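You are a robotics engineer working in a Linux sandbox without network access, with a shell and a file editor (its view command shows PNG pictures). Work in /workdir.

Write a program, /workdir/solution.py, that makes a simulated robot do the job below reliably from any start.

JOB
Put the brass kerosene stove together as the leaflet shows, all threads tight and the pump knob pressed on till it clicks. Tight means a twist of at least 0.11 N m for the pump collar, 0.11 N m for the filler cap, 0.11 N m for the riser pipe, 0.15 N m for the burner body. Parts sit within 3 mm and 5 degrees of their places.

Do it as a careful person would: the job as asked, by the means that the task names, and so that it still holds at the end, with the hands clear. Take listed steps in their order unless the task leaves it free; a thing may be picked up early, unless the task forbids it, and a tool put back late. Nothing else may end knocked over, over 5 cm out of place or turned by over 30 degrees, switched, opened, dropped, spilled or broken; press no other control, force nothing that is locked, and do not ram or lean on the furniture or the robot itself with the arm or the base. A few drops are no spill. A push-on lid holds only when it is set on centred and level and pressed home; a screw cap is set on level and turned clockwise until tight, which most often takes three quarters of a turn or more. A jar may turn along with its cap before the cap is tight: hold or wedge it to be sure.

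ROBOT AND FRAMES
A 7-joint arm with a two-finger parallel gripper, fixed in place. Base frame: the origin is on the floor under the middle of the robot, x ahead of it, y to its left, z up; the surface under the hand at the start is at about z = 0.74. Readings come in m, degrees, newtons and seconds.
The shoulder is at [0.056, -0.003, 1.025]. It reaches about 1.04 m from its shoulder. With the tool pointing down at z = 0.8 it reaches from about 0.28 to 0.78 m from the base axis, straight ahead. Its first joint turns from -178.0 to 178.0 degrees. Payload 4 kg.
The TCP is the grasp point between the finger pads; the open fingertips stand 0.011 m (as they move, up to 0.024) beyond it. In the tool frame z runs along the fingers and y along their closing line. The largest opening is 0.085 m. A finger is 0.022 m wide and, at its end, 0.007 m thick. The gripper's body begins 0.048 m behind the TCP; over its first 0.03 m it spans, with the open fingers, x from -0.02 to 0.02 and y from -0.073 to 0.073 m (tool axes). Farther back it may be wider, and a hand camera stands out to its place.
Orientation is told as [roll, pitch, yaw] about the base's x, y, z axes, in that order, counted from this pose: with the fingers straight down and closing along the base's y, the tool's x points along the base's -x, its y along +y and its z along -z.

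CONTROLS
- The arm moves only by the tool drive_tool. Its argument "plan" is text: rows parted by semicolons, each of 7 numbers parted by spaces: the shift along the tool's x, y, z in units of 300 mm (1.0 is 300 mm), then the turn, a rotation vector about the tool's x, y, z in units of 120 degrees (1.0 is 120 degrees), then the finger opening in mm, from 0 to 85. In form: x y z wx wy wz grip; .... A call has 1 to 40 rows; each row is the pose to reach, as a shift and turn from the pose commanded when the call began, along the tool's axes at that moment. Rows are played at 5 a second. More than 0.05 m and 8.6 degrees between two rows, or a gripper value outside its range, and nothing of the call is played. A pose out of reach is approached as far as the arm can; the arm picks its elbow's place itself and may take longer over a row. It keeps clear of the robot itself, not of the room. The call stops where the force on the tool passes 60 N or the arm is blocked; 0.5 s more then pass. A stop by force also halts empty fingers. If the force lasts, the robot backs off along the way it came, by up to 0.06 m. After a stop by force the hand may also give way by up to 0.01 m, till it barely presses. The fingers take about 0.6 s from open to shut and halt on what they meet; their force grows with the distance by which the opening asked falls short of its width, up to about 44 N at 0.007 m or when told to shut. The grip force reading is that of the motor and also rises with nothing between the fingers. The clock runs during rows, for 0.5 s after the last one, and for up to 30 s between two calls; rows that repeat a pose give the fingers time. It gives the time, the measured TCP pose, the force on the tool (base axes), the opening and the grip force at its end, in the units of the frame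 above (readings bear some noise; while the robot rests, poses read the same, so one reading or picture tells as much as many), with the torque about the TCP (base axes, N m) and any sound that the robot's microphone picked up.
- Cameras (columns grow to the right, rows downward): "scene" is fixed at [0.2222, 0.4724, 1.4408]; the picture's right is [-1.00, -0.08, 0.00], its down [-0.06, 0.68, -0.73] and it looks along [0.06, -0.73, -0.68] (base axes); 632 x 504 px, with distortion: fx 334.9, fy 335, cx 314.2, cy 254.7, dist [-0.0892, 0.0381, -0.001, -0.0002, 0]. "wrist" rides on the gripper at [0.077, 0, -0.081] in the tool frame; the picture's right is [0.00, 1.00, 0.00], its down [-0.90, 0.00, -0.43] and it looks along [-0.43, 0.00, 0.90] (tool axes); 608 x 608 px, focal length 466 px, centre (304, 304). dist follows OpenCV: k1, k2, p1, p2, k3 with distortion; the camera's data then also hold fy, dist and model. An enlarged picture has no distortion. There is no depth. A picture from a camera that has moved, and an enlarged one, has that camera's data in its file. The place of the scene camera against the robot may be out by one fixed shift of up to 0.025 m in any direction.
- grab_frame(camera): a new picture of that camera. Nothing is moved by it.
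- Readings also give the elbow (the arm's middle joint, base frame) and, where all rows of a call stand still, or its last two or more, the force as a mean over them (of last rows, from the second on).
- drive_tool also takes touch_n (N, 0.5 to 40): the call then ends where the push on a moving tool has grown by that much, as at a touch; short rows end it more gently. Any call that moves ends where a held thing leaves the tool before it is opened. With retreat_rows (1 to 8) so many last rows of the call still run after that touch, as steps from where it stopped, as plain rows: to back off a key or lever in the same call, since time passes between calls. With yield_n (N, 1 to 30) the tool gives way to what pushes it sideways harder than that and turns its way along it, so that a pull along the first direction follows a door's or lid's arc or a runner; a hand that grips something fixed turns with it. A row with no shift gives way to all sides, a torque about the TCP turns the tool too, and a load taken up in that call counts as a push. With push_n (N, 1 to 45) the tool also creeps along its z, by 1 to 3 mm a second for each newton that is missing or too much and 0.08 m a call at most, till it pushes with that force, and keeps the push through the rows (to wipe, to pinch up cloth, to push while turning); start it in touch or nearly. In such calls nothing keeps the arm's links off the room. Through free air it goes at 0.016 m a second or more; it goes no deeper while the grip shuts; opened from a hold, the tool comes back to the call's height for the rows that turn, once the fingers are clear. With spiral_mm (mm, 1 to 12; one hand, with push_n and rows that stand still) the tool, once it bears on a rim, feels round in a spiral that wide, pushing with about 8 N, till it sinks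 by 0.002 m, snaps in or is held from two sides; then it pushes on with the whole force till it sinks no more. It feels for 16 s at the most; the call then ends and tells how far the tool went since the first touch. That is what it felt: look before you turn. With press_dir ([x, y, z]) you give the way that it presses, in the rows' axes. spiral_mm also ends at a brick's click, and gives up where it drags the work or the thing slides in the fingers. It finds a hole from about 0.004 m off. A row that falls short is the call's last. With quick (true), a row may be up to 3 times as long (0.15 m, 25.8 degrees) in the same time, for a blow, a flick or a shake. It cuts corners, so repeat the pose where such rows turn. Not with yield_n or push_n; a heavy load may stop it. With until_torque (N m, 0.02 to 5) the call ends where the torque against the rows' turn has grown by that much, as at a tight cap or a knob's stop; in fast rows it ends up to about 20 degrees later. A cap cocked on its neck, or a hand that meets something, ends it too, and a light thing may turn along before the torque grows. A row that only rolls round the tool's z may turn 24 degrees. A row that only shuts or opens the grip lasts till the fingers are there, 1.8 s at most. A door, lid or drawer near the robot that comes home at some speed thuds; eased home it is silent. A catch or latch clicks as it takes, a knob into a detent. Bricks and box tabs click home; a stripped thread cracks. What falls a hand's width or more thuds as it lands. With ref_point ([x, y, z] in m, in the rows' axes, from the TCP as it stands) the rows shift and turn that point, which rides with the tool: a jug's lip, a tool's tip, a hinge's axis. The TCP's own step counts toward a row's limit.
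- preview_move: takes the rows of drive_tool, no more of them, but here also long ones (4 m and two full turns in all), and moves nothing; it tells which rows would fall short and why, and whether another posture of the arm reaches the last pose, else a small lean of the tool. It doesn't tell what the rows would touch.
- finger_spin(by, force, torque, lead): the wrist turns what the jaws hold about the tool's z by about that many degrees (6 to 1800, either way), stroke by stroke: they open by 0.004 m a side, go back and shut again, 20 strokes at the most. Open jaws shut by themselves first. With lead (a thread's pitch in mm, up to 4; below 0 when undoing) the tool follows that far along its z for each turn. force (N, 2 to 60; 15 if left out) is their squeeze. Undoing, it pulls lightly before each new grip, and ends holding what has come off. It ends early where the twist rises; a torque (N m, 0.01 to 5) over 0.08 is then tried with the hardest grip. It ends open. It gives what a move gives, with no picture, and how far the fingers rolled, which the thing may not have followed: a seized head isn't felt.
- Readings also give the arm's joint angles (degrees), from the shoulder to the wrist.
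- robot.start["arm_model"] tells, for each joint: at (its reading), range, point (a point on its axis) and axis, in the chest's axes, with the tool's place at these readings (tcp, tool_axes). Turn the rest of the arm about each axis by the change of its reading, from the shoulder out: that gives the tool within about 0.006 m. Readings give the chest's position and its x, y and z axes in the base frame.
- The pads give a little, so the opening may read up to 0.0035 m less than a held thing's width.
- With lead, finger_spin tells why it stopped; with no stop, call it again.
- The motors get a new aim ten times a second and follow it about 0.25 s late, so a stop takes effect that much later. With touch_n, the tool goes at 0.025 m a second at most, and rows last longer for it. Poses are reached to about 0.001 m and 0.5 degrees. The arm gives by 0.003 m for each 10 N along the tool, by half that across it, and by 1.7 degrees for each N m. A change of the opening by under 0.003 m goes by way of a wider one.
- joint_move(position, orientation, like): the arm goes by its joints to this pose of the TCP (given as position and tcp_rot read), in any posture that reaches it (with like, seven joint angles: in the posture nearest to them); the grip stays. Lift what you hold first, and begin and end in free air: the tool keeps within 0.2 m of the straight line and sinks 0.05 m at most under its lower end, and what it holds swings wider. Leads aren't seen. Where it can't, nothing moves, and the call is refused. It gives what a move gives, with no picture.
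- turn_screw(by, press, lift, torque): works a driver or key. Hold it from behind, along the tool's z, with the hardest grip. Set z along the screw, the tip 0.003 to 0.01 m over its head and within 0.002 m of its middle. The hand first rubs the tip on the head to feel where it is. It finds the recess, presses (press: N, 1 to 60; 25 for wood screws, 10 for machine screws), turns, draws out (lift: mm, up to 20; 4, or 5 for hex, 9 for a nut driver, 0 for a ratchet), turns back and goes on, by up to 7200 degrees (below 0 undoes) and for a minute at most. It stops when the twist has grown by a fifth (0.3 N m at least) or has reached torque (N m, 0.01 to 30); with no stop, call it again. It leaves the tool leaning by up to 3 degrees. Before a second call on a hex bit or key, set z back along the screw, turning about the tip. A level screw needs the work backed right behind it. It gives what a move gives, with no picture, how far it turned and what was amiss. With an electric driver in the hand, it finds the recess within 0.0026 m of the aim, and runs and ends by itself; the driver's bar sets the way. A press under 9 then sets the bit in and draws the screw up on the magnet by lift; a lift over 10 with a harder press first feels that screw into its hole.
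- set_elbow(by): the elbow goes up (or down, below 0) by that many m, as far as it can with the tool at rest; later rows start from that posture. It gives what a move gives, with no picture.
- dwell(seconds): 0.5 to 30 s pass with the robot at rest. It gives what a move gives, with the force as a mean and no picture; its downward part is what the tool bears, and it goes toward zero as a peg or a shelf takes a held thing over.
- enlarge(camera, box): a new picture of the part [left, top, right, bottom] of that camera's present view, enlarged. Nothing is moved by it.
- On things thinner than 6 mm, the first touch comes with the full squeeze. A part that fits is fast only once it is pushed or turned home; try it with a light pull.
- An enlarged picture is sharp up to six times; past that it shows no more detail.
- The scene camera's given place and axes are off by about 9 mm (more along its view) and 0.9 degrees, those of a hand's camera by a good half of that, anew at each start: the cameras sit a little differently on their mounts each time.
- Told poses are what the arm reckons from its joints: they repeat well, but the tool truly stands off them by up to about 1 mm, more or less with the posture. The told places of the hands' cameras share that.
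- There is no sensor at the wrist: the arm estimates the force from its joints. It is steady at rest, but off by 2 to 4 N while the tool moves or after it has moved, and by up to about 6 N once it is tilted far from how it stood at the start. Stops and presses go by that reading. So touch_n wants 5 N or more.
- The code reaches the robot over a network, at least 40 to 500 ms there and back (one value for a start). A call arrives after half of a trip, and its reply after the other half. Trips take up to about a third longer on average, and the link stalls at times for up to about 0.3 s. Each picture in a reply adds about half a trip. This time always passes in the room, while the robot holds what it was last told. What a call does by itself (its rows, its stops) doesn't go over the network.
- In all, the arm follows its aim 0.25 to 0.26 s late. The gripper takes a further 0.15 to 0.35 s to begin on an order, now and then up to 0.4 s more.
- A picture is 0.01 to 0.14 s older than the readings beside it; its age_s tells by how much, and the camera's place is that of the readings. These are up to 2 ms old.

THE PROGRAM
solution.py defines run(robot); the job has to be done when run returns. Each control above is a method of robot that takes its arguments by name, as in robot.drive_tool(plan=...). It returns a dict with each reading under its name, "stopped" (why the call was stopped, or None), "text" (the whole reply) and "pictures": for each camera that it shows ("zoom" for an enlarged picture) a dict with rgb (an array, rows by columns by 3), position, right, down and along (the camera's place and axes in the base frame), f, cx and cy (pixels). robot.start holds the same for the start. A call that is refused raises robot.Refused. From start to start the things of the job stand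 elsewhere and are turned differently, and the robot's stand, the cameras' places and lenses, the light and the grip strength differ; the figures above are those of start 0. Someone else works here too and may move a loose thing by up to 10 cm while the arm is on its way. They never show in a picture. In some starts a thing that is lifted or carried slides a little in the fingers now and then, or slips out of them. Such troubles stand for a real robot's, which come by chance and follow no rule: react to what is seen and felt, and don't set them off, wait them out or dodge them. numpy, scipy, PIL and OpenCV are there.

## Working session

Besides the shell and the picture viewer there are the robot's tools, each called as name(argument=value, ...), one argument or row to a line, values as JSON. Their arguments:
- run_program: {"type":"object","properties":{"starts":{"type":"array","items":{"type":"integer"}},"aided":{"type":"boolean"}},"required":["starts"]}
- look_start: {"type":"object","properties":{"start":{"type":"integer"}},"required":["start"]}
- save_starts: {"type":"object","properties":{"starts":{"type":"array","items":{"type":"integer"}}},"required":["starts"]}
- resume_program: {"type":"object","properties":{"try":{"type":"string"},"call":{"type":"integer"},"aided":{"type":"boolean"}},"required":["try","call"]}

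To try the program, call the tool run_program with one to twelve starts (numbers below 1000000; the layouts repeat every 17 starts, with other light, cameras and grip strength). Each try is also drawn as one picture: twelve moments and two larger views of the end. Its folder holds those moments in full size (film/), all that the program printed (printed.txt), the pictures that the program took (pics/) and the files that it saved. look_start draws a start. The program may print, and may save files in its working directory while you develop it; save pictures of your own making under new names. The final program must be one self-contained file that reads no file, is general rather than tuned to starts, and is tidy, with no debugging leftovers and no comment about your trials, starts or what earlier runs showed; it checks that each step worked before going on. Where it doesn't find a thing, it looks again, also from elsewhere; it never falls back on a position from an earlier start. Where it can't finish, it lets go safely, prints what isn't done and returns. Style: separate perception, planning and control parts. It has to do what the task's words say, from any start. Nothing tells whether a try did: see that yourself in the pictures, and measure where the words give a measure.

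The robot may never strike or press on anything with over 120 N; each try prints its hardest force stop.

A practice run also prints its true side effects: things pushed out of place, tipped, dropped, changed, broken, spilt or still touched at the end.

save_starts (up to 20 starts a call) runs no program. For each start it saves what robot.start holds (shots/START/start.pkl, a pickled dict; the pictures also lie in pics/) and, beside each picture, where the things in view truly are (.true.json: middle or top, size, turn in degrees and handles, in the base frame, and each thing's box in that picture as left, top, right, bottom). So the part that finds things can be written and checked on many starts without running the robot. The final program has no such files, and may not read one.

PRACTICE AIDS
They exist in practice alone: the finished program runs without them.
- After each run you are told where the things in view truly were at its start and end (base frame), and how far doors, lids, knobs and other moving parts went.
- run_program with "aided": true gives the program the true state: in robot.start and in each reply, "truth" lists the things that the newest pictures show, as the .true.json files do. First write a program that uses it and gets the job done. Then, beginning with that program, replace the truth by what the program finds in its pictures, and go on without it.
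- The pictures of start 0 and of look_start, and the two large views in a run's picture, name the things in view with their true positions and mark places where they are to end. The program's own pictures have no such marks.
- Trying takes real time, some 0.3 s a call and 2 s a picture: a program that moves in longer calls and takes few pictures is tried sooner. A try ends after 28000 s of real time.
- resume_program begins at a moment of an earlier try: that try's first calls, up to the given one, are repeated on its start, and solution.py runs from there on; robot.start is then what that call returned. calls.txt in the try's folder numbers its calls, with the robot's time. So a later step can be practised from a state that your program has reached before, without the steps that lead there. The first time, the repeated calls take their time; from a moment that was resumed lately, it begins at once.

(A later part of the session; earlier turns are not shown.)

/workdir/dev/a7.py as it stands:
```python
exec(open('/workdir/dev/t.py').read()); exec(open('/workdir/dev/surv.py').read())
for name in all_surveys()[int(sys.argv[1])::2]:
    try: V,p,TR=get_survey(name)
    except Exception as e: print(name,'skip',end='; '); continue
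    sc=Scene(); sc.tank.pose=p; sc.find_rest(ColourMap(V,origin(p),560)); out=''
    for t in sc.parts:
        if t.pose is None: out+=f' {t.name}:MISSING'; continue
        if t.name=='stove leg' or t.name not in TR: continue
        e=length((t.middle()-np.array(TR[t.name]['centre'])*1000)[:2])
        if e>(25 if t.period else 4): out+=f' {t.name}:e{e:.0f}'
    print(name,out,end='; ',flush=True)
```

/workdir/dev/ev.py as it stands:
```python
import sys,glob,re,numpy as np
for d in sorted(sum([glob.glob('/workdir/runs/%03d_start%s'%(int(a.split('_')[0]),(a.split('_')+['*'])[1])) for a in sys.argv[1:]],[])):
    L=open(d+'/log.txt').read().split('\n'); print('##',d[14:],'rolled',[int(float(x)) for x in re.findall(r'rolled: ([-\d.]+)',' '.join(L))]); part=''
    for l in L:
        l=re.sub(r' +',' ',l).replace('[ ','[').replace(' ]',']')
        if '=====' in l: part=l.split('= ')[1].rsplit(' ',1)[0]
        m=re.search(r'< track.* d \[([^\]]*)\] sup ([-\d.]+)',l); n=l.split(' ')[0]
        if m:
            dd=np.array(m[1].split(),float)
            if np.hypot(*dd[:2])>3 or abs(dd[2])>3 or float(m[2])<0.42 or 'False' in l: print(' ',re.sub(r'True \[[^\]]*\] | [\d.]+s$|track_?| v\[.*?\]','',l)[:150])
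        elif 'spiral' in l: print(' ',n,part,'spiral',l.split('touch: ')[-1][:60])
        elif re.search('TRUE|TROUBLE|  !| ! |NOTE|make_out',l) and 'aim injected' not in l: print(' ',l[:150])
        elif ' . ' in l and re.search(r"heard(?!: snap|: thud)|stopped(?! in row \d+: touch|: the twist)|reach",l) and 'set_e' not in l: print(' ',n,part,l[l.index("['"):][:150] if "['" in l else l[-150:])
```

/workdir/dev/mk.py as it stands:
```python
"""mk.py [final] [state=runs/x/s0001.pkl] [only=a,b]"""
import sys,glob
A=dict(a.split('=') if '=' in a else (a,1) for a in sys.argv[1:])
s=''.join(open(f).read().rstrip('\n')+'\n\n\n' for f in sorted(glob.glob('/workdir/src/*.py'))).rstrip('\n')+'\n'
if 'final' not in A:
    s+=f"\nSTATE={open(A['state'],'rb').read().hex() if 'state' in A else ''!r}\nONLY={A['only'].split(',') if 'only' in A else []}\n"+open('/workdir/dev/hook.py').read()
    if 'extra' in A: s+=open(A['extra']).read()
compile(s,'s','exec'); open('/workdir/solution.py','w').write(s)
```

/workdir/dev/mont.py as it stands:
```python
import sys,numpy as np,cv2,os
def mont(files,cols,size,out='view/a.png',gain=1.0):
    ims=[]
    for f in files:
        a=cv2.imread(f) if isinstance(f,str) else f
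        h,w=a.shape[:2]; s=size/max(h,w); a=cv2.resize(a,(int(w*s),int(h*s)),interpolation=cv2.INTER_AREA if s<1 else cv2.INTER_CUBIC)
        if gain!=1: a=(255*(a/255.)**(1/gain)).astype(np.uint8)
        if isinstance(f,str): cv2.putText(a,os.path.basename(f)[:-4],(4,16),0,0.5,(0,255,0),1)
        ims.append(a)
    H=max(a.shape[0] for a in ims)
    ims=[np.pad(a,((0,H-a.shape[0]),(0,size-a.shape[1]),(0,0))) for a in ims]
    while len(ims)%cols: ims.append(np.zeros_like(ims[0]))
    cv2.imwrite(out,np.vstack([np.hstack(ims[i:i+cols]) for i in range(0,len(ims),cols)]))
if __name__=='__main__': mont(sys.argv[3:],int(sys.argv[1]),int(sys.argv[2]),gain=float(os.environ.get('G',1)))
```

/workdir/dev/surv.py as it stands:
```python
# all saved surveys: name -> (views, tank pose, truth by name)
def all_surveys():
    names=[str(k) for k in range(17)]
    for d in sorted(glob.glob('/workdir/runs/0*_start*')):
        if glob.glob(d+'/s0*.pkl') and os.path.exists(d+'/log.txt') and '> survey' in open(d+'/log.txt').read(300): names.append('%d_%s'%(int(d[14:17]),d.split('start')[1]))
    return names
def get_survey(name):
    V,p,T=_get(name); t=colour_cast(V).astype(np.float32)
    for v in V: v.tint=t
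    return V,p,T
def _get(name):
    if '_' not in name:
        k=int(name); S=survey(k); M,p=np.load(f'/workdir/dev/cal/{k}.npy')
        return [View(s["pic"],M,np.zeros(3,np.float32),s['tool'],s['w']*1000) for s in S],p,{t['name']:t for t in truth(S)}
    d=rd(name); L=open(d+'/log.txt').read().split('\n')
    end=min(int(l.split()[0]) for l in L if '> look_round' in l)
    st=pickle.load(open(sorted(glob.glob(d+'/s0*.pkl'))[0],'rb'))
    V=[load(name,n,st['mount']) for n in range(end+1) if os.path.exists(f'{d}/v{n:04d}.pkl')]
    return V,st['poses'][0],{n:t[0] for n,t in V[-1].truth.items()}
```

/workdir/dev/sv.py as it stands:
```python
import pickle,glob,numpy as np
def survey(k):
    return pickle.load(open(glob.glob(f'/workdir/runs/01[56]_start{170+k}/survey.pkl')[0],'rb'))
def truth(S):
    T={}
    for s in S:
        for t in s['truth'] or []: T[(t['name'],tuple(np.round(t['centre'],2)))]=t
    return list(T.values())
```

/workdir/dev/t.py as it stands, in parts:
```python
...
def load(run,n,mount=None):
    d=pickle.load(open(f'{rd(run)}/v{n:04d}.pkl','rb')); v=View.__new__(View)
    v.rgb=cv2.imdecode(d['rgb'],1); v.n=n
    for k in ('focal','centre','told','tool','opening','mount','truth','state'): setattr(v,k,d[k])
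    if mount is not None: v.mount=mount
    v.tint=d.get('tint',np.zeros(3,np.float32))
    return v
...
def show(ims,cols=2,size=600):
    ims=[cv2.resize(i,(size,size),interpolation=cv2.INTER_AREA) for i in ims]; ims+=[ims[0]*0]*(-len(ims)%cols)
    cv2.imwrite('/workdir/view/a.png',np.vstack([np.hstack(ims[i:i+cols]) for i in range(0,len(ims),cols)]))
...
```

```bash
cd /workdir && export OMP_NUM_THREADS=1 && cat > dev/c5.py <<'E'
exec(open('/workdir/dev/t.py').read())
F={int(k):f'shots/{k}/pics/000_wrist.png' for k in os.listdir('shots')}
ran={int(d.split('start')[1]):d+'/pics/000_wrist.png' for d in sorted(glob.glob('runs/0[23]*')) if os.path.exists(d+'/pics/000_wrist.png') and os.path.exists(d+'/pics/000_scene.png')}
F={**ran,**F}; R={}
for k,f in F.items():
    im=cv2.imread(f)[:,:,::-1].astype(np.float32); L=np.log(cv2.GaussianBlur(im,(0,0),2)+8)
    w=L[...,0]-L[...,1]; y=L[...,1]-L[...,2]
    fing=np.zeros((608,608),bool); fing[520:,:70]=fing[520:,-70:]=True
    g=im.mean(2); noise=np.median(abs(g-cv2.medianBlur(g,3))[fing])+np.std((g-cv2.GaussianBlur(g,(0,0),1)).clip(-6,6)[fing])
    def gm(s): b=cv2.GaussianBlur(g,(0,0),s); return np.hypot(cv2.Sobel(b,-1,1,0),cv2.Sobel(b,-1,0,1))
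    a,b=gm(.6),gm(2.5); m=(b>np.quantile(b,.99)); sharp=np.quantile((a/b)[m],.8)
    wf,yf=np.median(w[fing]),np.median(y[fing])
    table=(w-wf>.25)&(y-yf<.2)&~fing
    dark=(abs(w-wf)<.1)&(g<np.median(g[fing])*1.7); dark[:370]=0; dark[:,200:408]=0
    R[k]=dict(warm=wf,yellow=yf,finger=np.median(g[fing]),table=np.median(g[table]),noise=noise,sharp=sharp,area=dark.mean()*100,side=(dark[:,:304].mean()-dark[:,304:].mean())*100,sat=np.median((w-wf)[table]))
for key in R[0]:
    o=sorted(R,key=lambda k:R[k][key]); print(key,*[f"{k}{'*'*(k in ran)}:{R[k][key]:.2f}" for k in o[:5]],'|',f'{R[o[len(o)//2]][key]:.2f}','|',*[f"{k}{'*'*(k in ran)}:{R[k][key]:.2f}" for k in o[-5:]])
s=pickle.load(open('shots/400/start.pkl','rb')); print(list(s))
P={k:pickle.load(open(f'shots/{k}/start.pkl','rb')) for k in os.listdir('shots')}
for key in ('position','joint angles','chest position','tcp_rot'):
    A=np.array([s[key] for s in P.values()]); print(key,A.min(0),A.max(0))
print({(s['pictures']['wrist']['f'],s['pictures']['wrist']['rgb'].shape) for s in P.values()})
E
python3 dev/c5.py
```

```text
warm 447:-0.10 480:-0.02 522:-0.01 315:-0.01 424:-0.00 | 0.09 | 481:0.17 404:0.18 552:0.18 216*:0.21 305*:0.21
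yellow 49*:-0.02 447:0.02 424:0.03 321:0.04 13*:0.04 | 0.12 | 305*:0.19 441:0.19 425:0.19 552:0.21 216*:0.24
finger 510:15.67 507:16.67 524:17.00 451:18.00 492:18.33 | 28.00 | 403:43.67 509:43.67 12:45.00 477:48.33 80*:53.33
table 488:48.67 434:53.00 470:53.00 468:54.00 9*:54.67 | 88.33 | 479:143.67 461:143.67 514:146.67 422:152.00 13*:164.67
noise 75*:1.12 512:1.36 492:1.39 458:1.40 405:1.41 | 2.31 | 505:3.40 4*:3.41 406:3.42 49*:3.45 80*:3.60
sharp 554:2.02 322:2.02 421:2.05 204*:2.06 308:2.08 | 2.63 | 465:3.18 418:3.19 536:3.22 522:3.25 303*:3.26
area 448:3.79 546:3.85 482:4.09 401:4.22 410:4.47 | 7.32 | 485:9.95 454:10.06 75*:10.20 18*:11.05 201*:11.48
side 410:-5.22 490:-5.10 44*:-4.45 529:-4.15 322:-3.98 | -0.18 | 26*:3.65 545:4.00 489:4.06 487:4.27 76*:4.30
sat 49*:0.32 523:0.32 10*:0.32 4*:0.33 404:0.34 | 0.39 | 557:0.43 558:0.43 548:0.43 405:0.43 447:0.44
['stopped', 'text', 'time', 'position', 'tcp_rot', 'ft_force', 'ft_torque', 'grip_width', 'gripper_force', 'joint angles', 'elbow', 'chest position', 'chest axes', 'pictures', 'arm_model']
position [ 0.07 -0.43  1.01] [0.55 0.47 1.12]
joint angles [-141.1  -47.9  -96.9   65.7  -41.    69.  -166. ] [131.8  45.5  87.6  97.5  47.3 103.3 154.6]
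chest position [-0.   -0.    1.02] [0.   0.   1.03]
tcp_rot [-0.1 -0.1 -0.4] [0.2 0.2 0.2]
{(465.8, (608, 608, 3))}/workdir/dev/c5.py:11: RuntimeWarning: invalid value encountered in divide
  a,b=gm(.6),gm(2.5); m=(b>np.quantile(b,.99)); sharp=np.quantile((a/b)[m],.8)
/workdir/dev/c5.py:11: RuntimeWarning: divide by zero encountered in divide
  a,b=gm(.6),gm(2.5); m=(b>np.quantile(b,.99)); sharp=np.quantile((a/b)[m],.8)
```

```bash
cd /workdir && export OMP_NUM_THREADS=1 && python3 - <<'E'
exec(open('/workdir/dev/t.py').read())
ims=[]
for k in (447,510,507,488,434,554,322,421,448,546,482,401,410,490,307,477,552,424,406,487):
    im=cv2.imread(f'shots/{k}/pics/000_wrist.png'); cv2.putText(im,f'{k}/{k%17}',(220,600),0,1.5,(0,255,255),3); ims.append(im)
show(ims,5,300)
E
python3 dev/mk.py
```

```text
(no output)
```

View /workdir/view/a.png

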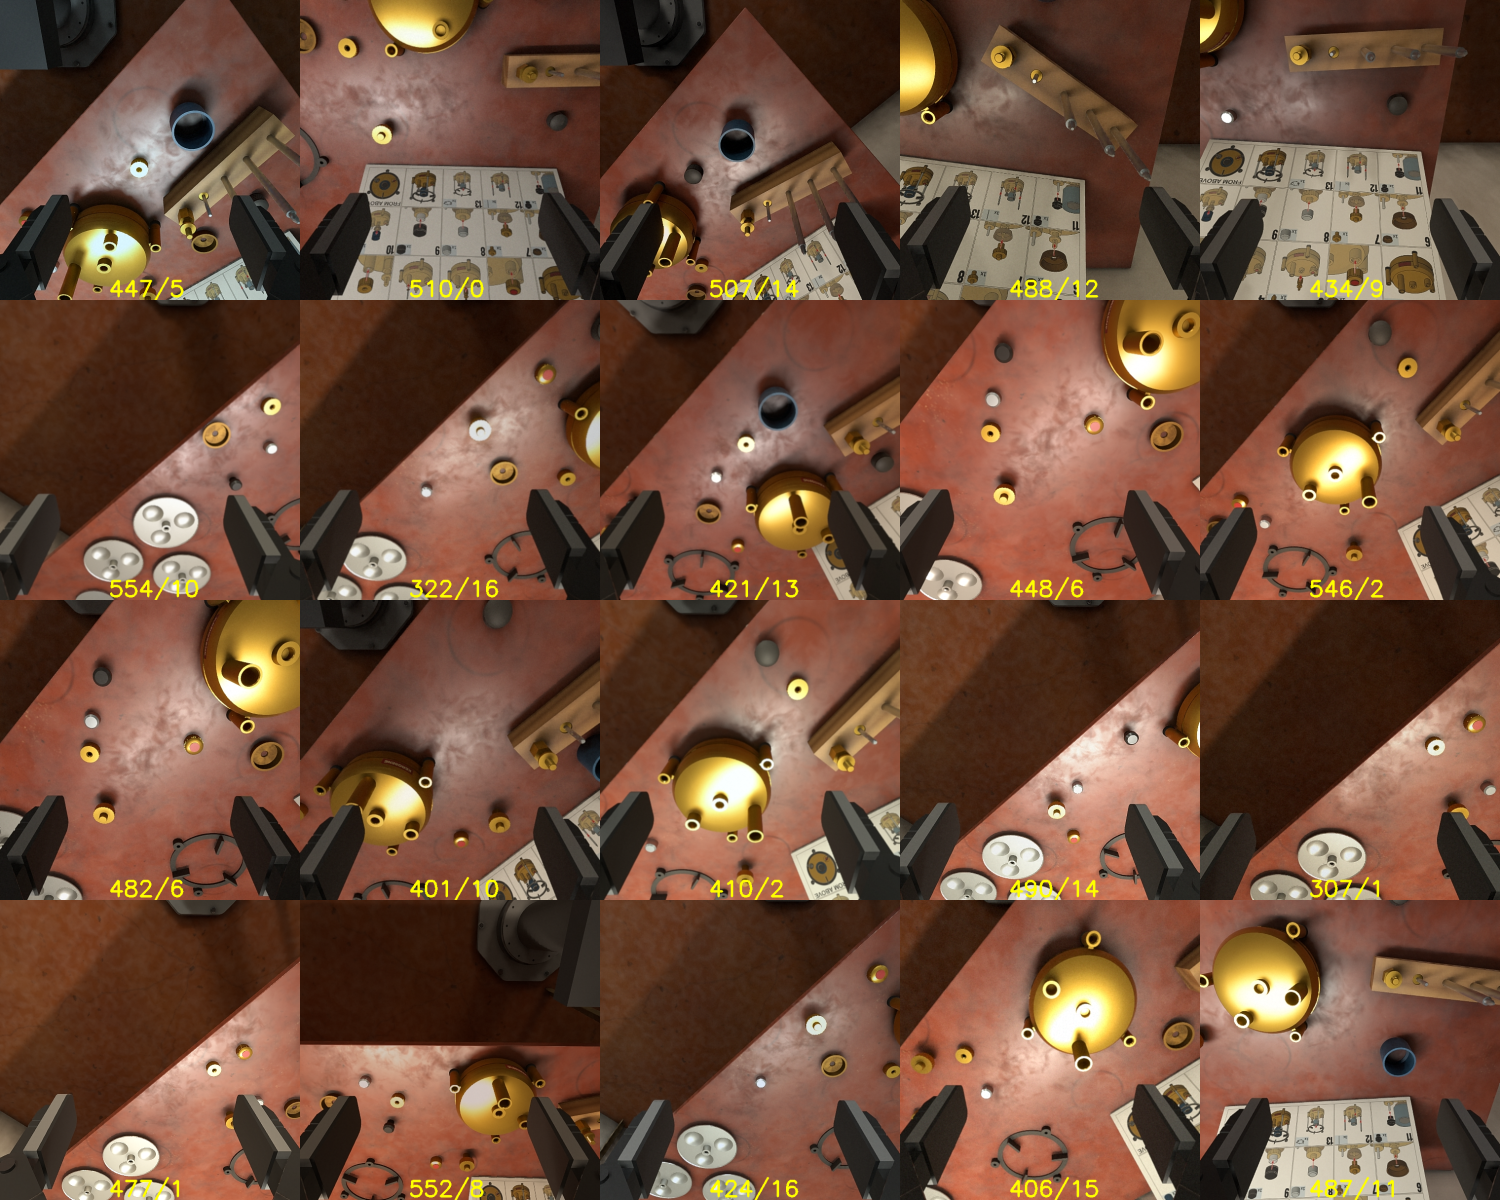

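run_program(
  starts=[301,307,447,322,552,554],
  aided=true,
)

```text
start 301: the program ran to its end; ended at 1074 s after 365 calls; force stops 0; side effects: none; picture: runs/049_start301/film.png
truly, at the start (base frame, m): stove tank middle [0.483, -0.287, 0.803], turned 0.0 degrees; pump rod middle [0.51, -0.079, 0.79], turned -124.0 degrees; spirit cup middle [0.315, -0.258, 0.747], turned 90.0 degrees; burner thimble middle [0.327, -0.48, 0.748], turned -106.0 degrees; flame cap middle [0.295, -0.107, 0.752], turned 61.0 degrees; wind shield middle [0.391, -0.065, 0.765], turned 126.0 degrees; stove leg middle [0.536, -0.041, 0.835], turned -124.0 degrees; stove leg middle [0.561, -0.004, 0.835], turned -124.0 degrees; stove leg middle [0.586, 0.033, 0.835], turned -124.0 degrees; pan ring middle [0.612, -0.599, 0.75], turned -117.0 degrees; filler cap middle [0.381, -0.422, 0.75], turned 115.0 degrees; riser pipe middle [0.485, -0.116, 0.809], turned -124.0 degrees; pump collar middle [0.547, -0.433, 0.748], turned 125.0 degrees; burner body middle [0.402, -0.682, 0.761], turned 9.0 degrees; pump knob middle [0.42, -0.506, 0.753], turned -46.0 degrees
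truly, at the end (base frame, m): stove tank middle [0.483, -0.288, 0.803], turned 0.0 degrees; spirit cup middle [0.484, -0.276, 0.867], turned 108.0 degrees; flame cap middle [0.483, -0.276, 0.908], turned 50.0 degrees; wind shield middle [0.485, -0.276, 0.895], turned 108.0 degrees; stove leg middle [0.484, -0.371, 0.851], turned -160.0 degrees; stove leg middle [0.564, -0.229, 0.851], turned -140.0 degrees; stove leg middle [0.402, -0.229, 0.851], turned -161.0 degrees; pan ring middle [0.474, -0.271, 0.937], turned -120.0 degrees; filler cap middle [0.433, -0.305, 0.826], turned 128.0 degrees; riser pipe middle [0.483, -0.276, 0.844], turned -150.0 degrees; pump collar middle [0.534, -0.305, 0.863], turned 136.0 degrees; burner body middle [0.483, -0.276, 0.885], turned 16.0 degrees; pump knob middle [0.534, -0.306, 0.9], turned -40.0 degrees; leaflet middle [0.765, -0.217, 0.873], turned -98.0 degrees; peg block middle [0.535, -0.041, 0.764], turned 56.0 degrees
Trouble with the pump knob: it slipped from the fingers.
The stove is put together.

start 307: the program ran to its end; ended at 1051 s after 342 calls; force stops 0; side effects: none; picture: runs/049_start307/film.png
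truly, at the start (base frame, m): stove tank middle [0.505, 0.186, 0.803], turned -49.0 degrees; pump rod middle [0.422, 0.379, 0.79], turned -18.0 degrees; spirit cup middle [0.698, 0.139, 0.747], turned -117.0 degrees; burner thimble middle [0.677, 0.042, 0.748], turned 29.0 degrees; flame cap middle [0.364, 0.239, 0.752], turned 64.0 degrees; wind shield middle [0.205, 0.38, 0.765], turned 41.0 degrees; stove leg middle [0.38, 0.393, 0.835], turned -18.0 degrees; stove leg middle [0.337, 0.407, 0.835], turned -18.0 degrees; stove leg middle [0.294, 0.421, 0.835], turned -18.0 degrees; pan ring middle [0.909, 0.088, 0.75], turned 12.0 degrees; filler cap middle [0.543, -0.016, 0.75], turned 78.0 degrees; riser pipe middle [0.465, 0.366, 0.809], turned -18.0 degrees; pump collar middle [0.585, -0.077, 0.748], turned 69.0 degrees; burner body middle [0.721, -0.017, 0.761], turned -19.0 degrees; pump knob middle [0.373, 0.101, 0.753], turned -139.0 degrees
truly, at the end (base frame, m): stove tank middle [0.504, 0.185, 0.803], turned -49.0 degrees; spirit cup middle [0.513, 0.193, 0.867], turned -73.0 degrees; flame cap middle [0.514, 0.194, 0.908], turned 46.0 degrees; wind shield middle [0.513, 0.193, 0.895], turned -9.0 degrees; stove leg middle [0.442, 0.131, 0.851], turned -39.0 degrees; stove leg middle [0.601, 0.163, 0.851], turned -57.0 degrees; stove leg middle [0.495, 0.285, 0.851], turned -49.0 degrees; pan ring middle [0.506, 0.186, 0.937], turned -49.0 degrees; filler cap middle [0.458, 0.212, 0.826], turned 109.0 degrees; riser pipe middle [0.513, 0.193, 0.844], turned -36.0 degrees; pump collar middle [0.524, 0.136, 0.863], turned 102.0 degrees; burner body middle [0.513, 0.193, 0.885], turned -18.0 degrees; pump knob middle [0.524, 0.135, 0.9], turned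 -88.0 degrees; peg block middle [0.379, 0.393, 0.764], turned 162.0 degrees; leaflet middle [0.677, 0.484, 0.873], turned -43.0 degrees
Trouble with the burner thimble: it slipped from the fingers.
The stove is put together.

start 447: the program ran to its end; ended at 1086 s after 367 calls; force stops 0; side effects: none; picture: runs/049_start447/film.png
truly, at the start (base frame, m): stove tank middle [0.476, 0.278, 0.803], turned -45.0 degrees; pump rod middle [0.356, 0.455, 0.79], turned -39.0 degrees; spirit cup middle [0.498, 0.478, 0.747], turned 156.0 degrees; burner thimble middle [0.574, 0.154, 0.748], turned -63.0 degrees; flame cap middle [0.399, 0.567, 0.752], turned 126.0 degrees; wind shield middle [0.241, 0.428, 0.765], turned -175.0 degrees; stove leg middle [0.321, 0.483, 0.835], turned -39.0 degrees; stove leg middle [0.286, 0.512, 0.835], turned -39.0 degrees; stove leg middle [0.252, 0.541, 0.835], turned -39.0 degrees; pan ring middle [0.867, 0.206, 0.75], turned -45.0 degrees; filler cap middle [0.441, 0.129, 0.75], turned 166.0 degrees; riser pipe middle [0.39, 0.426, 0.809], turned -39.0 degrees; pump collar middle [0.324, 0.348, 0.748], turned 129.0 degrees; burner body middle [0.642, 0.363, 0.761], turned -122.0 degrees; pump knob middle [0.642, 0.017, 0.753], turned -40.0 degrees; peg block middle [0.321, 0.483, 0.764], turned 141.0 degrees
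truly, at the end (base frame, m): stove tank middle [0.476, 0.278, 0.803], turned -45.0 degrees; pump rod middle [0.499, 0.23, 0.853], turned -116.0 degrees; flame cap middle [0.484, 0.286, 0.908], turned 101.0 degrees; wind shield middle [0.484, 0.287, 0.895], turned 118.0 degrees; stove leg middle [0.417, 0.219, 0.851], turned -65.0 degrees; stove leg middle [0.575, 0.261, 0.851], turned -76.0 degrees; stove leg middle [0.46, 0.377, 0.851], turned -65.0 degrees; pan ring middle [0.494, 0.284, 0.937], turned 75.0 degrees; filler cap middle [0.428, 0.301, 0.826], turned -180.0 degrees; riser pipe middle [0.484, 0.286, 0.844], turned -84.0 degrees; pump collar middle [0.499, 0.23, 0.863], turned 101.0 degrees; pump knob middle [0.5, 0.23, 0.9], turned 36.0 degrees; peg block middle [0.321, 0.483, 0.764], turned 141.0 degrees
Trouble with the spirit cup: it slipped from the fingers.
Trouble with the wind shield: it slipped from the fingers.
The stove is put together.

start 322: the program ran to its end; ended at 1633 s after 516 calls; force stops 0; side effects: none; picture: runs/049_start322/film.png
truly, at the start (base frame, m): stove tank middle [0.503, 0.215, 0.803], turned -138.0 degrees; pump rod middle [0.413, 0.4, 0.79], turned -26.0 degrees; spirit cup middle [0.618, 0.021, 0.747], turned 91.0 degrees; burner thimble middle [0.662, -0.134, 0.748], turned -140.0 degrees; flame cap middle [0.363, 0.15, 0.752], turned -135.0 degrees; wind shield middle [0.31, 0.266, 0.765], turned 136.0 degrees; stove leg middle [0.372, 0.42, 0.835], turned -26.0 degrees; stove leg middle [0.332, 0.44, 0.835], turned -26.0 degrees; stove leg middle [0.292, 0.46, 0.835], turned -26.0 degrees; pan ring middle [0.878, 0.111, 0.75], turned 123.0 degrees; filler cap middle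 [0.429, 0.071, 0.75], turned 100.0 degrees; riser pipe middle [0.453, 0.38, 0.809], turned -26.0 degrees; pump collar middle [0.631, 0.151, 0.748], turned 36.0 degrees; burner body middle [0.519, -0.034, 0.761], turned -86.0 degrees; pump knob middle [0.678, 0.256, 0.753], turned 74.0 degrees
truly, at the end (base frame, m): stove tank middle [0.503, 0.215, 0.803], turned -138.0 degrees; spirit cup middle [0.511, 0.207, 0.867], turned 115.0 degrees; flame cap middle [0.51, 0.206, 0.908], turned 173.0 degrees; wind shield middle [0.51, 0.206, 0.895], turned 108.0 degrees; stove leg middle [0.447, 0.276, 0.851], turned -46.0 degrees; stove leg middle [0.481, 0.117, 0.851], turned -67.0 degrees; stove leg middle [0.602, 0.226, 0.851], turned -68.0 degrees; pan ring middle [0.52, 0.208, 0.937], turned 102.0 degrees; filler cap middle [0.528, 0.261, 0.826], turned 118.0 degrees; riser pipe middle [0.51, 0.206, 0.844], turned -36.0 degrees; pump collar middle [0.454, 0.194, 0.863], turned 93.0 degrees; burner body middle [0.51, 0.206, 0.885], turned -86.0 degrees; pump knob middle [0.453, 0.194, 0.9], turned 120.0 degrees; peg block middle [0.372, 0.42, 0.764], turned 154.0 degrees; leaflet middle [0.72, 0.453, 0.873], turned -40.0 degrees
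Trouble with the pump collar: the fingers missed the pump collar.
Trouble with the pump collar: it slipped from the fingers.
Trouble with the flame cap: it slipped from the fingers.
Trouble with the pump knob: it slipped from the fingers.
The stove is put together.

start 552: the program ran to its end; ended at 1030 s after 361 calls; force stops 0; side effects: none; picture: runs/049_start552/film.png
truly, at the start (base frame, m): stove tank middle [0.344, -0.245, 0.803], turned -145.0 degrees; pump rod middle [0.396, -0.025, 0.79], turned -76.0 degrees; spirit cup middle [0.389, -0.611, 0.747], turned 52.0 degrees; burner thimble middle [0.329, -0.531, 0.748], turned -7.0 degrees; flame cap middle [0.597, -0.069, 0.752], turned -118.0 degrees; wind shield middle [0.506, -0.061, 0.765], turned -7.0 degrees; stove leg middle [0.385, 0.019, 0.835], turned -76.0 degrees; stove leg middle [0.374, 0.063, 0.835], turned -76.0 degrees; stove leg middle [0.363, 0.106, 0.835], turned -76.0 degrees; pan ring middle [0.684, -0.555, 0.75], turned 146.0 degrees; filler cap middle [0.581, -0.382, 0.75], turned 109.0 degrees; riser pipe middle [0.407, -0.068, 0.809], turned -76.0 degrees; pump collar middle [0.378, -0.464, 0.748], turned 137.0 degrees; burner body middle [0.562, -0.303, 0.761], turned -173.0 degrees; pump knob middle [0.449, -0.489, 0.753], turned 156.0 degrees
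truly, at the end (base frame, m): stove tank middle [0.343, -0.244, 0.803], turned -145.0 degrees; pump rod middle [0.291, -0.259, 0.853], turned -83.0 degrees; spirit cup middle [0.349, -0.253, 0.867], turned 70.0 degrees; flame cap middle [0.349, -0.253, 0.908], turned -152.0 degrees; wind shield middle [0.35, -0.253, 0.895], turned -42.0 degrees; stove leg middle [0.296, -0.176, 0.851], turned -114.0 degrees; stove leg middle [0.31, -0.339, 0.851], turned -149.0 degrees; stove leg middle [0.443, -0.246, 0.851], turned -129.0 degrees; pan ring middle [0.359, -0.252, 0.937], turned 95.0 degrees; filler cap middle [0.375, -0.201, 0.826], turned 114.0 degrees; riser pipe middle [0.35, -0.254, 0.844], turned -102.0 degrees; pump collar middle [0.292, -0.258, 0.863], turned 152.0 degrees; burner body middle [0.35, -0.254, 0.885], turned 148.0 degrees; pump knob middle [0.291, -0.259, 0.9], turned -178.0 degrees; peg block middle [0.385, 0.019, 0.764], turned 104.0 degrees
Trouble with the pan ring: the fingers missed the pan ring.
The stove is put together.

start 554: the program ran to its end; ended at 1003 s after 330 calls; force stops 0; side effects: none; picture: runs/049_start554/film.png
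truly, at the start (base frame, m): stove tank middle [0.417, 0.278, 0.803], turned -144.0 degrees; pump rod middle [0.286, 0.54, 0.79], turned -45.0 degrees; spirit cup middle [0.529, -0.003, 0.747], turned -83.0 degrees; burner thimble middle [0.558, 0.112, 0.748], turned -149.0 degrees; flame cap middle [0.148, 0.44, 0.752], turned 1.0 degrees; wind shield middle [0.345, 0.622, 0.765], turned -114.0 degrees; stove leg middle [0.254, 0.572, 0.835], turned -45.0 degrees; stove leg middle [0.223, 0.604, 0.835], turned -45.0 degrees; stove leg middle [0.191, 0.636, 0.835], turned -45.0 degrees; pan ring middle [0.778, 0.249, 0.75], turned 104.0 degrees; filler cap middle [0.541, 0.403, 0.75], turned 122.0 degrees; riser pipe middle [0.317, 0.507, 0.809], turned -45.0 degrees; pump collar middle [0.471, 0.092, 0.748], turned 174.0 degrees; burner body middle [0.478, 0.47, 0.761], turned -162.0 degrees; pump knob middle [0.64, 0.052, 0.753], turned 109.0 degrees
truly, at the end (base frame, m): stove tank middle [0.417, 0.278, 0.803], turned -144.0 degrees; spirit cup middle [0.424, 0.269, 0.867], turned -46.0 degrees; flame cap middle [0.424, 0.27, 0.908], turned -43.0 degrees; wind shield middle [0.424, 0.27, 0.895], turned -149.0 degrees; stove leg middle [0.368, 0.345, 0.851], turned -74.0 degrees; stove leg middle [0.385, 0.183, 0.851], turned -94.0 degrees; stove leg middle [0.517, 0.278, 0.851], turned -85.0 degrees; pan ring middle [0.434, 0.271, 0.937], turned 96.0 degrees; filler cap middle [0.447, 0.322, 0.826], turned 120.0 degrees; riser pipe middle [0.423, 0.269, 0.844], turned -84.0 degrees; pump collar middle [0.366, 0.263, 0.863], turned -157.0 degrees; burner body middle [0.423, 0.269, 0.885], turned 160.0 degrees; pump knob middle [0.365, 0.263, 0.9],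 turned 135.0 degrees; peg block middle [0.254, 0.572, 0.764], turned 135.0 degrees
The stove is put together.
```

```bash
cd /workdir && export OMP_NUM_THREADS=1 && python3 dev/ev.py 40 | cut -c1-220; cat dev/st.py; grep " mount " runs/040*/log.txt
```

```text
import re,glob,collections,sys
R=collections.defaultdict(list)
for n in sys.argv[1:]:
  for f in glob.glob('/workdir/runs/%03d_start*/log.txt'%int(n)):
    for l in open(f):
        m=re.search(r'< (track\w*) ([a-z ]+?) (True|False) .*sup (-?[\d.]+)',l)
        if m and float(m[4])>0.15: R[m[1],m[2]].append((float(m[4]),m[3][0]))
for k in sorted(R): v=sorted(R[k]); print(*k,len(v),' '.join(f'{a:.2f}'+('F' if b=='F' else '') for a,b in v[:5]),'med',v[len(v)//2][0])grep: runs/040*/log.txt: No such file or directory
```

```bash
cd /workdir && export OMP_NUM_THREADS=1 && python3 dev/ev.py 49 | cut -c1-200; python3 dev/st.py 49; grep " mount " runs/049*/log.txt
```

```text
## 049_start301 rolled [930, 143, 930, 143, 910, 181, 930, 143]
  218 wind shield spiral [0.001, 0.0018, -0.0034]', 'stopped in row 5: it sank and be
  230 TRUE MOVE pump knob [0.421, -0.506, 0.803] [0.4, -0.418, 0.753] yaw -46.0 94.0 tilt 180
  230 pump knob ['stopped in row 8: the held thing left the tool']
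  230 TROUBLE in aim it slipped from the fingers
  247 < make_out pump knob 0.86 [401. -416. 754.] err [0.7 1.8 0.6] tilt 179.6/180 [243, 245, 247]
  264 TRUE MOVE pump knob [0.32, -0.401, 0.788] [0.321, -0.402, 0.752] yaw -88.0 -88.0 tilt 72
  273 < make_out pump knob 0.74 [320. -403. 752.] err [0.7 1.2 -0.1] tilt 71.0/71 [269, 271, 273]
## 049_start307 rolled [930, 142, 920, 144, 930, 143, 920, 143]
  2 ! the robot refused joint_move: it found no way there; nothing moved
  170 TRUE MOVE burner thimble [0.677, 0.042, 0.799] [0.565, 0.094, 0.748] yaw 29.0 -12.0 tilt 0
  170 burner thimble ['stopped in row 8: the held thing left the tool']
  170 TROUBLE in aim it slipped from the fingers
  187 < make_out burner thimble 0.82 [564. 94. 748.] err [-0.6 0.4 -0.] tilt 0.0/0 [183, 185, 187]
  245 wind shield spiral [-0.0022, -0.0014, 0.0]', 'stopped in row 5: it sank and bea
## 049_start322 rolled [920, 143, 920, 143, 930, 164, 920, 187]
  2 ! the robot refused joint_move: it found no way there; nothing moved
  102 TRUE MOVE pump collar [0.631, 0.151, 0.748] [0.594, 0.112, 0.748] yaw 36.0 42.0 tilt 0
  103 TRUE MOVE pump collar [0.594, 0.112, 0.748] [0.59, 0.109, 0.748] yaw 42.0 41.0 tilt 0
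  104 TROUBLE in grasp the fingers missed the pump collar
  113 < make_out pump collar 0.00 [635. 144. 736.] err [45.3 35. -11.5] tilt 89.9/0 [109, 111, 113]
  127 < make_out pump collar 0.83 [590. 108. 748.] err [-0.3 -1.2 0.] tilt 0.0/0 [123, 125, 127]
  131 < seated pump rod d [0. 0. 0.] sup 0.40 err [-0.6 -0.5 -0.] tilt 0.8/1
  138 TRUE MOVE pump collar [0.59, 0.109, 0.748] [0.582, 0.085, 0.748] yaw 42.0 51.0 tilt 0
  138 pump collar ['stopped in row 7: the held thing left the tool']
  138 TROUBLE in grasp it slipped from the fingers
  148 < make_out pump collar 0.00 [582. 116. 754.] err [-0.4 30.6 6.4] tilt 63.6/0 [144, 146, 148]
  163 < make_out pump collar 0.84 [581. 84. 748.] err [-0.9 -0.9 0.] tilt 0.0/0 [159, 161, 163]
  167 < seated pump rod d [-0. -0. 0.] sup 0.39 err [-0.6 -0.6 -0.] tilt 0.8/1
  249 TRUE MOVE flame cap [0.363, 0.15, 0.752] [0.381, 0.206, 0.752] yaw -135.0 122.0 tilt 180
  249 flame cap ['stopped in row 6: the held thing left the tool']
  249 TROUBLE in grasp it slipped from the fingers
  259 < make_out flame cap 0.00 [366. 161. 760.] err [-15. -45.2 7.8] tilt 74.9/180 [255, 257, 259]
  276 < make_out flame cap 0.65 [380. 205. 752.] err [-0.8 -1.4 -0.3] tilt 179.6/180 [271, 273, 276]
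  292 TRUE MOVE flame cap [0.535, -0.034, 0.791] [0.535, -0.034, 0.757] yaw 151.0 151.0 tilt 91
  303 < make_out flame cap 0.68 [534. -34. 757.] err [-0.9 -0.5 -0.4] tilt 90.1/90 [297, 300, 303]
  349 TRUE MOVE pump knob [0.678, 0.255, 0.754] [0.609, 0.248, 0.756] yaw 74.0 135.0 tilt 163
  350 TRUE MOVE pump knob [0.609, 0.248, 0.756] [0.609, 0.259, 0.753] yaw 135.0 178.0 tilt 180
  350 pump knob ['stopped in row 1: the held thing left the tool']
  350 TROUBLE in aim it slipped from the fingers
  360 < make_out pump knob 0.00 [666. 255. 748.] err [56.8 -4.1 -5.1] tilt 30.2/180 [356, 358, 360]
  375 < make_out pump knob 0.83 [608. 258. 754.] err [-1. -1.3 0.7] tilt 179.6/180 [371, 373, 375]
  391 TRUE MOVE pump knob [0.535, -0.035, 0.792] [0.535, -0.034, 0.756] yaw 49.0 49.0 tilt 135
  393 TRUE MOVE pump knob [0.533, -0.036, 0.756] [0.53, -0.039, 0.756] yaw 49.0 49.0 tilt 134
  401 < make_out pump knob 0.71 [529. -40. 756.] err [-1. -0.5 -0.1] tilt 134.4/134 [396, 398, 401]
  411 TRUE MOVE pump knob [0.534, -0.034, 0.787] [0.535, -0.034, 0.752] yaw 111.0 111.0 tilt 73
  412 TRUE MOVE pump knob [0.535, -0.034, 0.752] [0.536, -0.039, 0.752] yaw 111.0 112.0 tilt 72
  420 < make_out pump knob 0.77 [536. -42. 752.] err [-1.4 -1.2 -0.2] tilt 73.1/73 [416, 418, 420]
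  431 < seated pump rod False [452.9 192.9 809.] d [0. 0. 0.] sup 0.00 err [-0.7 -1.2 -0.] tilt 0.8/0
## 049_start447 rolled [920, 164, 920, 144, 920, 164, 920, 181]
  133 TRUE MOVE spirit cup [0.498, 0.478, 0.798] [0.488, 0.442, 0.747] yaw 156.0 157.0 tilt 0
  133 spirit cup ['stopped in row 7: the held thing left the tool']
  133 TROUBLE in aim it slipped from the fingers
  152 < make_out spirit cup 0.72 [487. 442. 748.] err [-0.5 -0.4 0.5] tilt 0.0/0 [148, 150, 152]
  237 TRUE MOVE wind shield [0.241, 0.428, 0.765] [0.244, 0.431, 0.765] yaw -175.0 -168.0 tilt 0
  237 wind shield ['stopped in row 7: the held thing left the tool']
  237 TROUBLE in grasp it slipped from the fingers
  248 < make_out wind shield 0.68 [243. 430. 765.] err [-0.6 -0.5 0.] tilt 0.0/0 [243, 245, 248]
  360 < held pan ring d [0.8 -2.7 -7.9] sup 0.68 err [-12.3 11.4 -1.5] tilt 8.1/8
## 049_start552 rolled [940, 119, 940, 120, 960, 119, 940, 150]
  308 TRUE MOVE pan ring [0.684, -0.555, 0.75] [0.733, -0.542, 0.75] yaw 146.0 146.0 tilt 0
  311 TROUBLE in grasp the fingers missed the pan ring
  321 < make_out pan ring 0.02 [686. -555. 755.] err [-41.7 -4.7 4.4] tilt 177.9/0 [316, 318, 321]
  336 < make_out pan ring 0.84 [728. -550. 750.] err [0.1 0.2 0.] tilt 0.0/0 [332, 334, 336]
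## 049_start554 rolled [920, 143, 930, 143, 940, 143, 930, 144]
  2 ! the robot refused joint_move: it found no way there; nothing moved
  295 TRUE MOVE pan ring [0.778, 0.249, 0.75] [0.826, 0.222, 0.75] yaw 104.0 103.0 tilt 0
  297 <  pan ring False [768.3 248. 740.] d [0. 0. 0.] sup 0.00 err [-51.6 30.3 0.] tilt 0.0/0
  311 < make_out pan ring 0.81 [819. 219. 750.] err [-13. -9.8 0.] tilt 0.0/0 [307, 309, 311]
track burner body 6 0.68 0.70 0.73 0.73 0.76 med 0.73
track burner thimble 7 0.74 0.75 0.77 0.79 0.80 med 0.79
track filler cap 6 0.85 0.86 0.87 0.88 0.89 med 0.88
track flame cap 8 0.61 0.80 0.83 0.83 0.84 med 0.84
track pan ring 7 0.73 0.75 0.79 0.81 0.81 med 0.81
track peg block 30 0.73 0.78 0.78 0.79 0.81 med 0.86
track pump collar 8 0.80 0.84 0.84 0.85 0.85 med 0.85
track pump knob 11 0.73 0.76 0.78 0.79 0.80 med 0.8
track spirit cup 7 0.70 0.73 0.75 0.76 0.76 med 0.76
track tank 93 0.62 0.64 0.64 0.65 0.65 med 0.75
track wind shield 7 0.63 0.73 0.74 0.74 0.74 med 0.74
track_held burner body 6 0.46 0.51 0.52 0.53 0.56 med 0.53
track_held burner thimble 6 0.65 0.75 0.78 0.80 0.80 med 0.8
track_held filler cap 6 0.78 0.79 0.79 0.81 0.81 med 0.81
track_held flame cap 6 0.67 0.72 0.73 0.75 0.76 med 0.75
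track_held pan ring 6 0.68 0.70 0.70 0.76 0.77 med 0.76
track_held pump collar 6 0.73 0.73 0.80 0.80 0.81 med 0.8
track_held pump knob 6 0.73 0.73 0.79 0.80 0.81 med 0.8
track_held pump rod 6 0.60 0.65 0.67 0.69 0.71 med 0.69
track_held riser pipe 6 0.59 0.61 0.62 0.67 0.68 med 0.67
track_held spirit cup 6 0.43 0.52 0.54 0.54 0.59 med 0.54
track_held stove leg 18 0.48 0.50 0.53 0.54 0.57 med 0.62
track_held wind shield 6 0.55 0.63 0.65 0.66 0.66 med 0.66
track_seated burner thimble 7 0.68 0.80 0.81 0.82 0.83 med 0.82
track_seated flame cap 7 0.78 0.82 0.85 0.86 0.86 med 0.86
track_seated pan ring 6 0.68 0.72 0.75 0.76 0.76 med 0.76
track_seated pump rod 19 0.39 0.40 0.43 0.48 0.48 med 0.54
track_seated spirit cup 6 0.63 0.67 0.68 0.70 0.71 med 0.7
track_seated stove leg 21 0.51 0.61 0.62 0.66 0.66 med 0.7
track_seated wind shield 9 0.70 0.70 0.71 0.76 0.78 med 0.78
runs/049_start301/log.txt:35 mount [ 0.4  0.2 19. ] [-0.1 -0.3 -0.5]
runs/049_start307/log.txt:36 mount [ 2.2 -5.2 11.3] [ 0.3 -0.1  0.3]
runs/049_start322/log.txt:36 mount [1.8 0.9 0.7] [-0.6  0.5  0.1]
runs/049_start447/log.txt:40 mount [-0.6 -0.4 -5.5] [ 0.5  0.1 -0.3]
runs/049_start552/log.txt:36 mount [ 1.5 -1.1  1.3] [-0.1  0.5 -0.7]
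runs/049_start554/log.txt:38 mount [ 3.7 -0.1 -0.5] [ 0.   0.2 -0.4]
```

```bash
cd /workdir && export OMP_NUM_THREADS=1 && (timeout 570 python3 dev/a7.py 0 > /tmp/a70.txt 2>&1 & timeout 570 python3 dev/a7.py 1 > /tmp/a71.txt 2>&1; wait); cat /tmp/a70.txt /tmp/a71.txt | tr ';' '\n' | grep ':' ; cat /tmp/a70.txt /tmp/a71.txt | tr ';' '\n' | wc -l; tail -c 60 /tmp/a70.txt /tmp/a71.txt
```

```text
 2  pan ring:MISSING
 8  flame cap:e4
 28_28  riser pipe:e9 pump rod:e9
 9  filler cap:e9 riser pipe:e5 pump rod:e5 pump collar:e6 spirit cup:e7 burner thimble:e7 flame cap:e6 pump knob:e5
78
==> /tmp/a70.txt <==
213 ; 36_215 ; 36_217 ; 36_224 ; 49_301 ; 49_322 ; 49_552 ; 
==> /tmp/a71.txt <==
214 ; 36_216 ; 36_218 ; 36_230 ; 49_307 ; 49_447 ; 49_554 ; 
```

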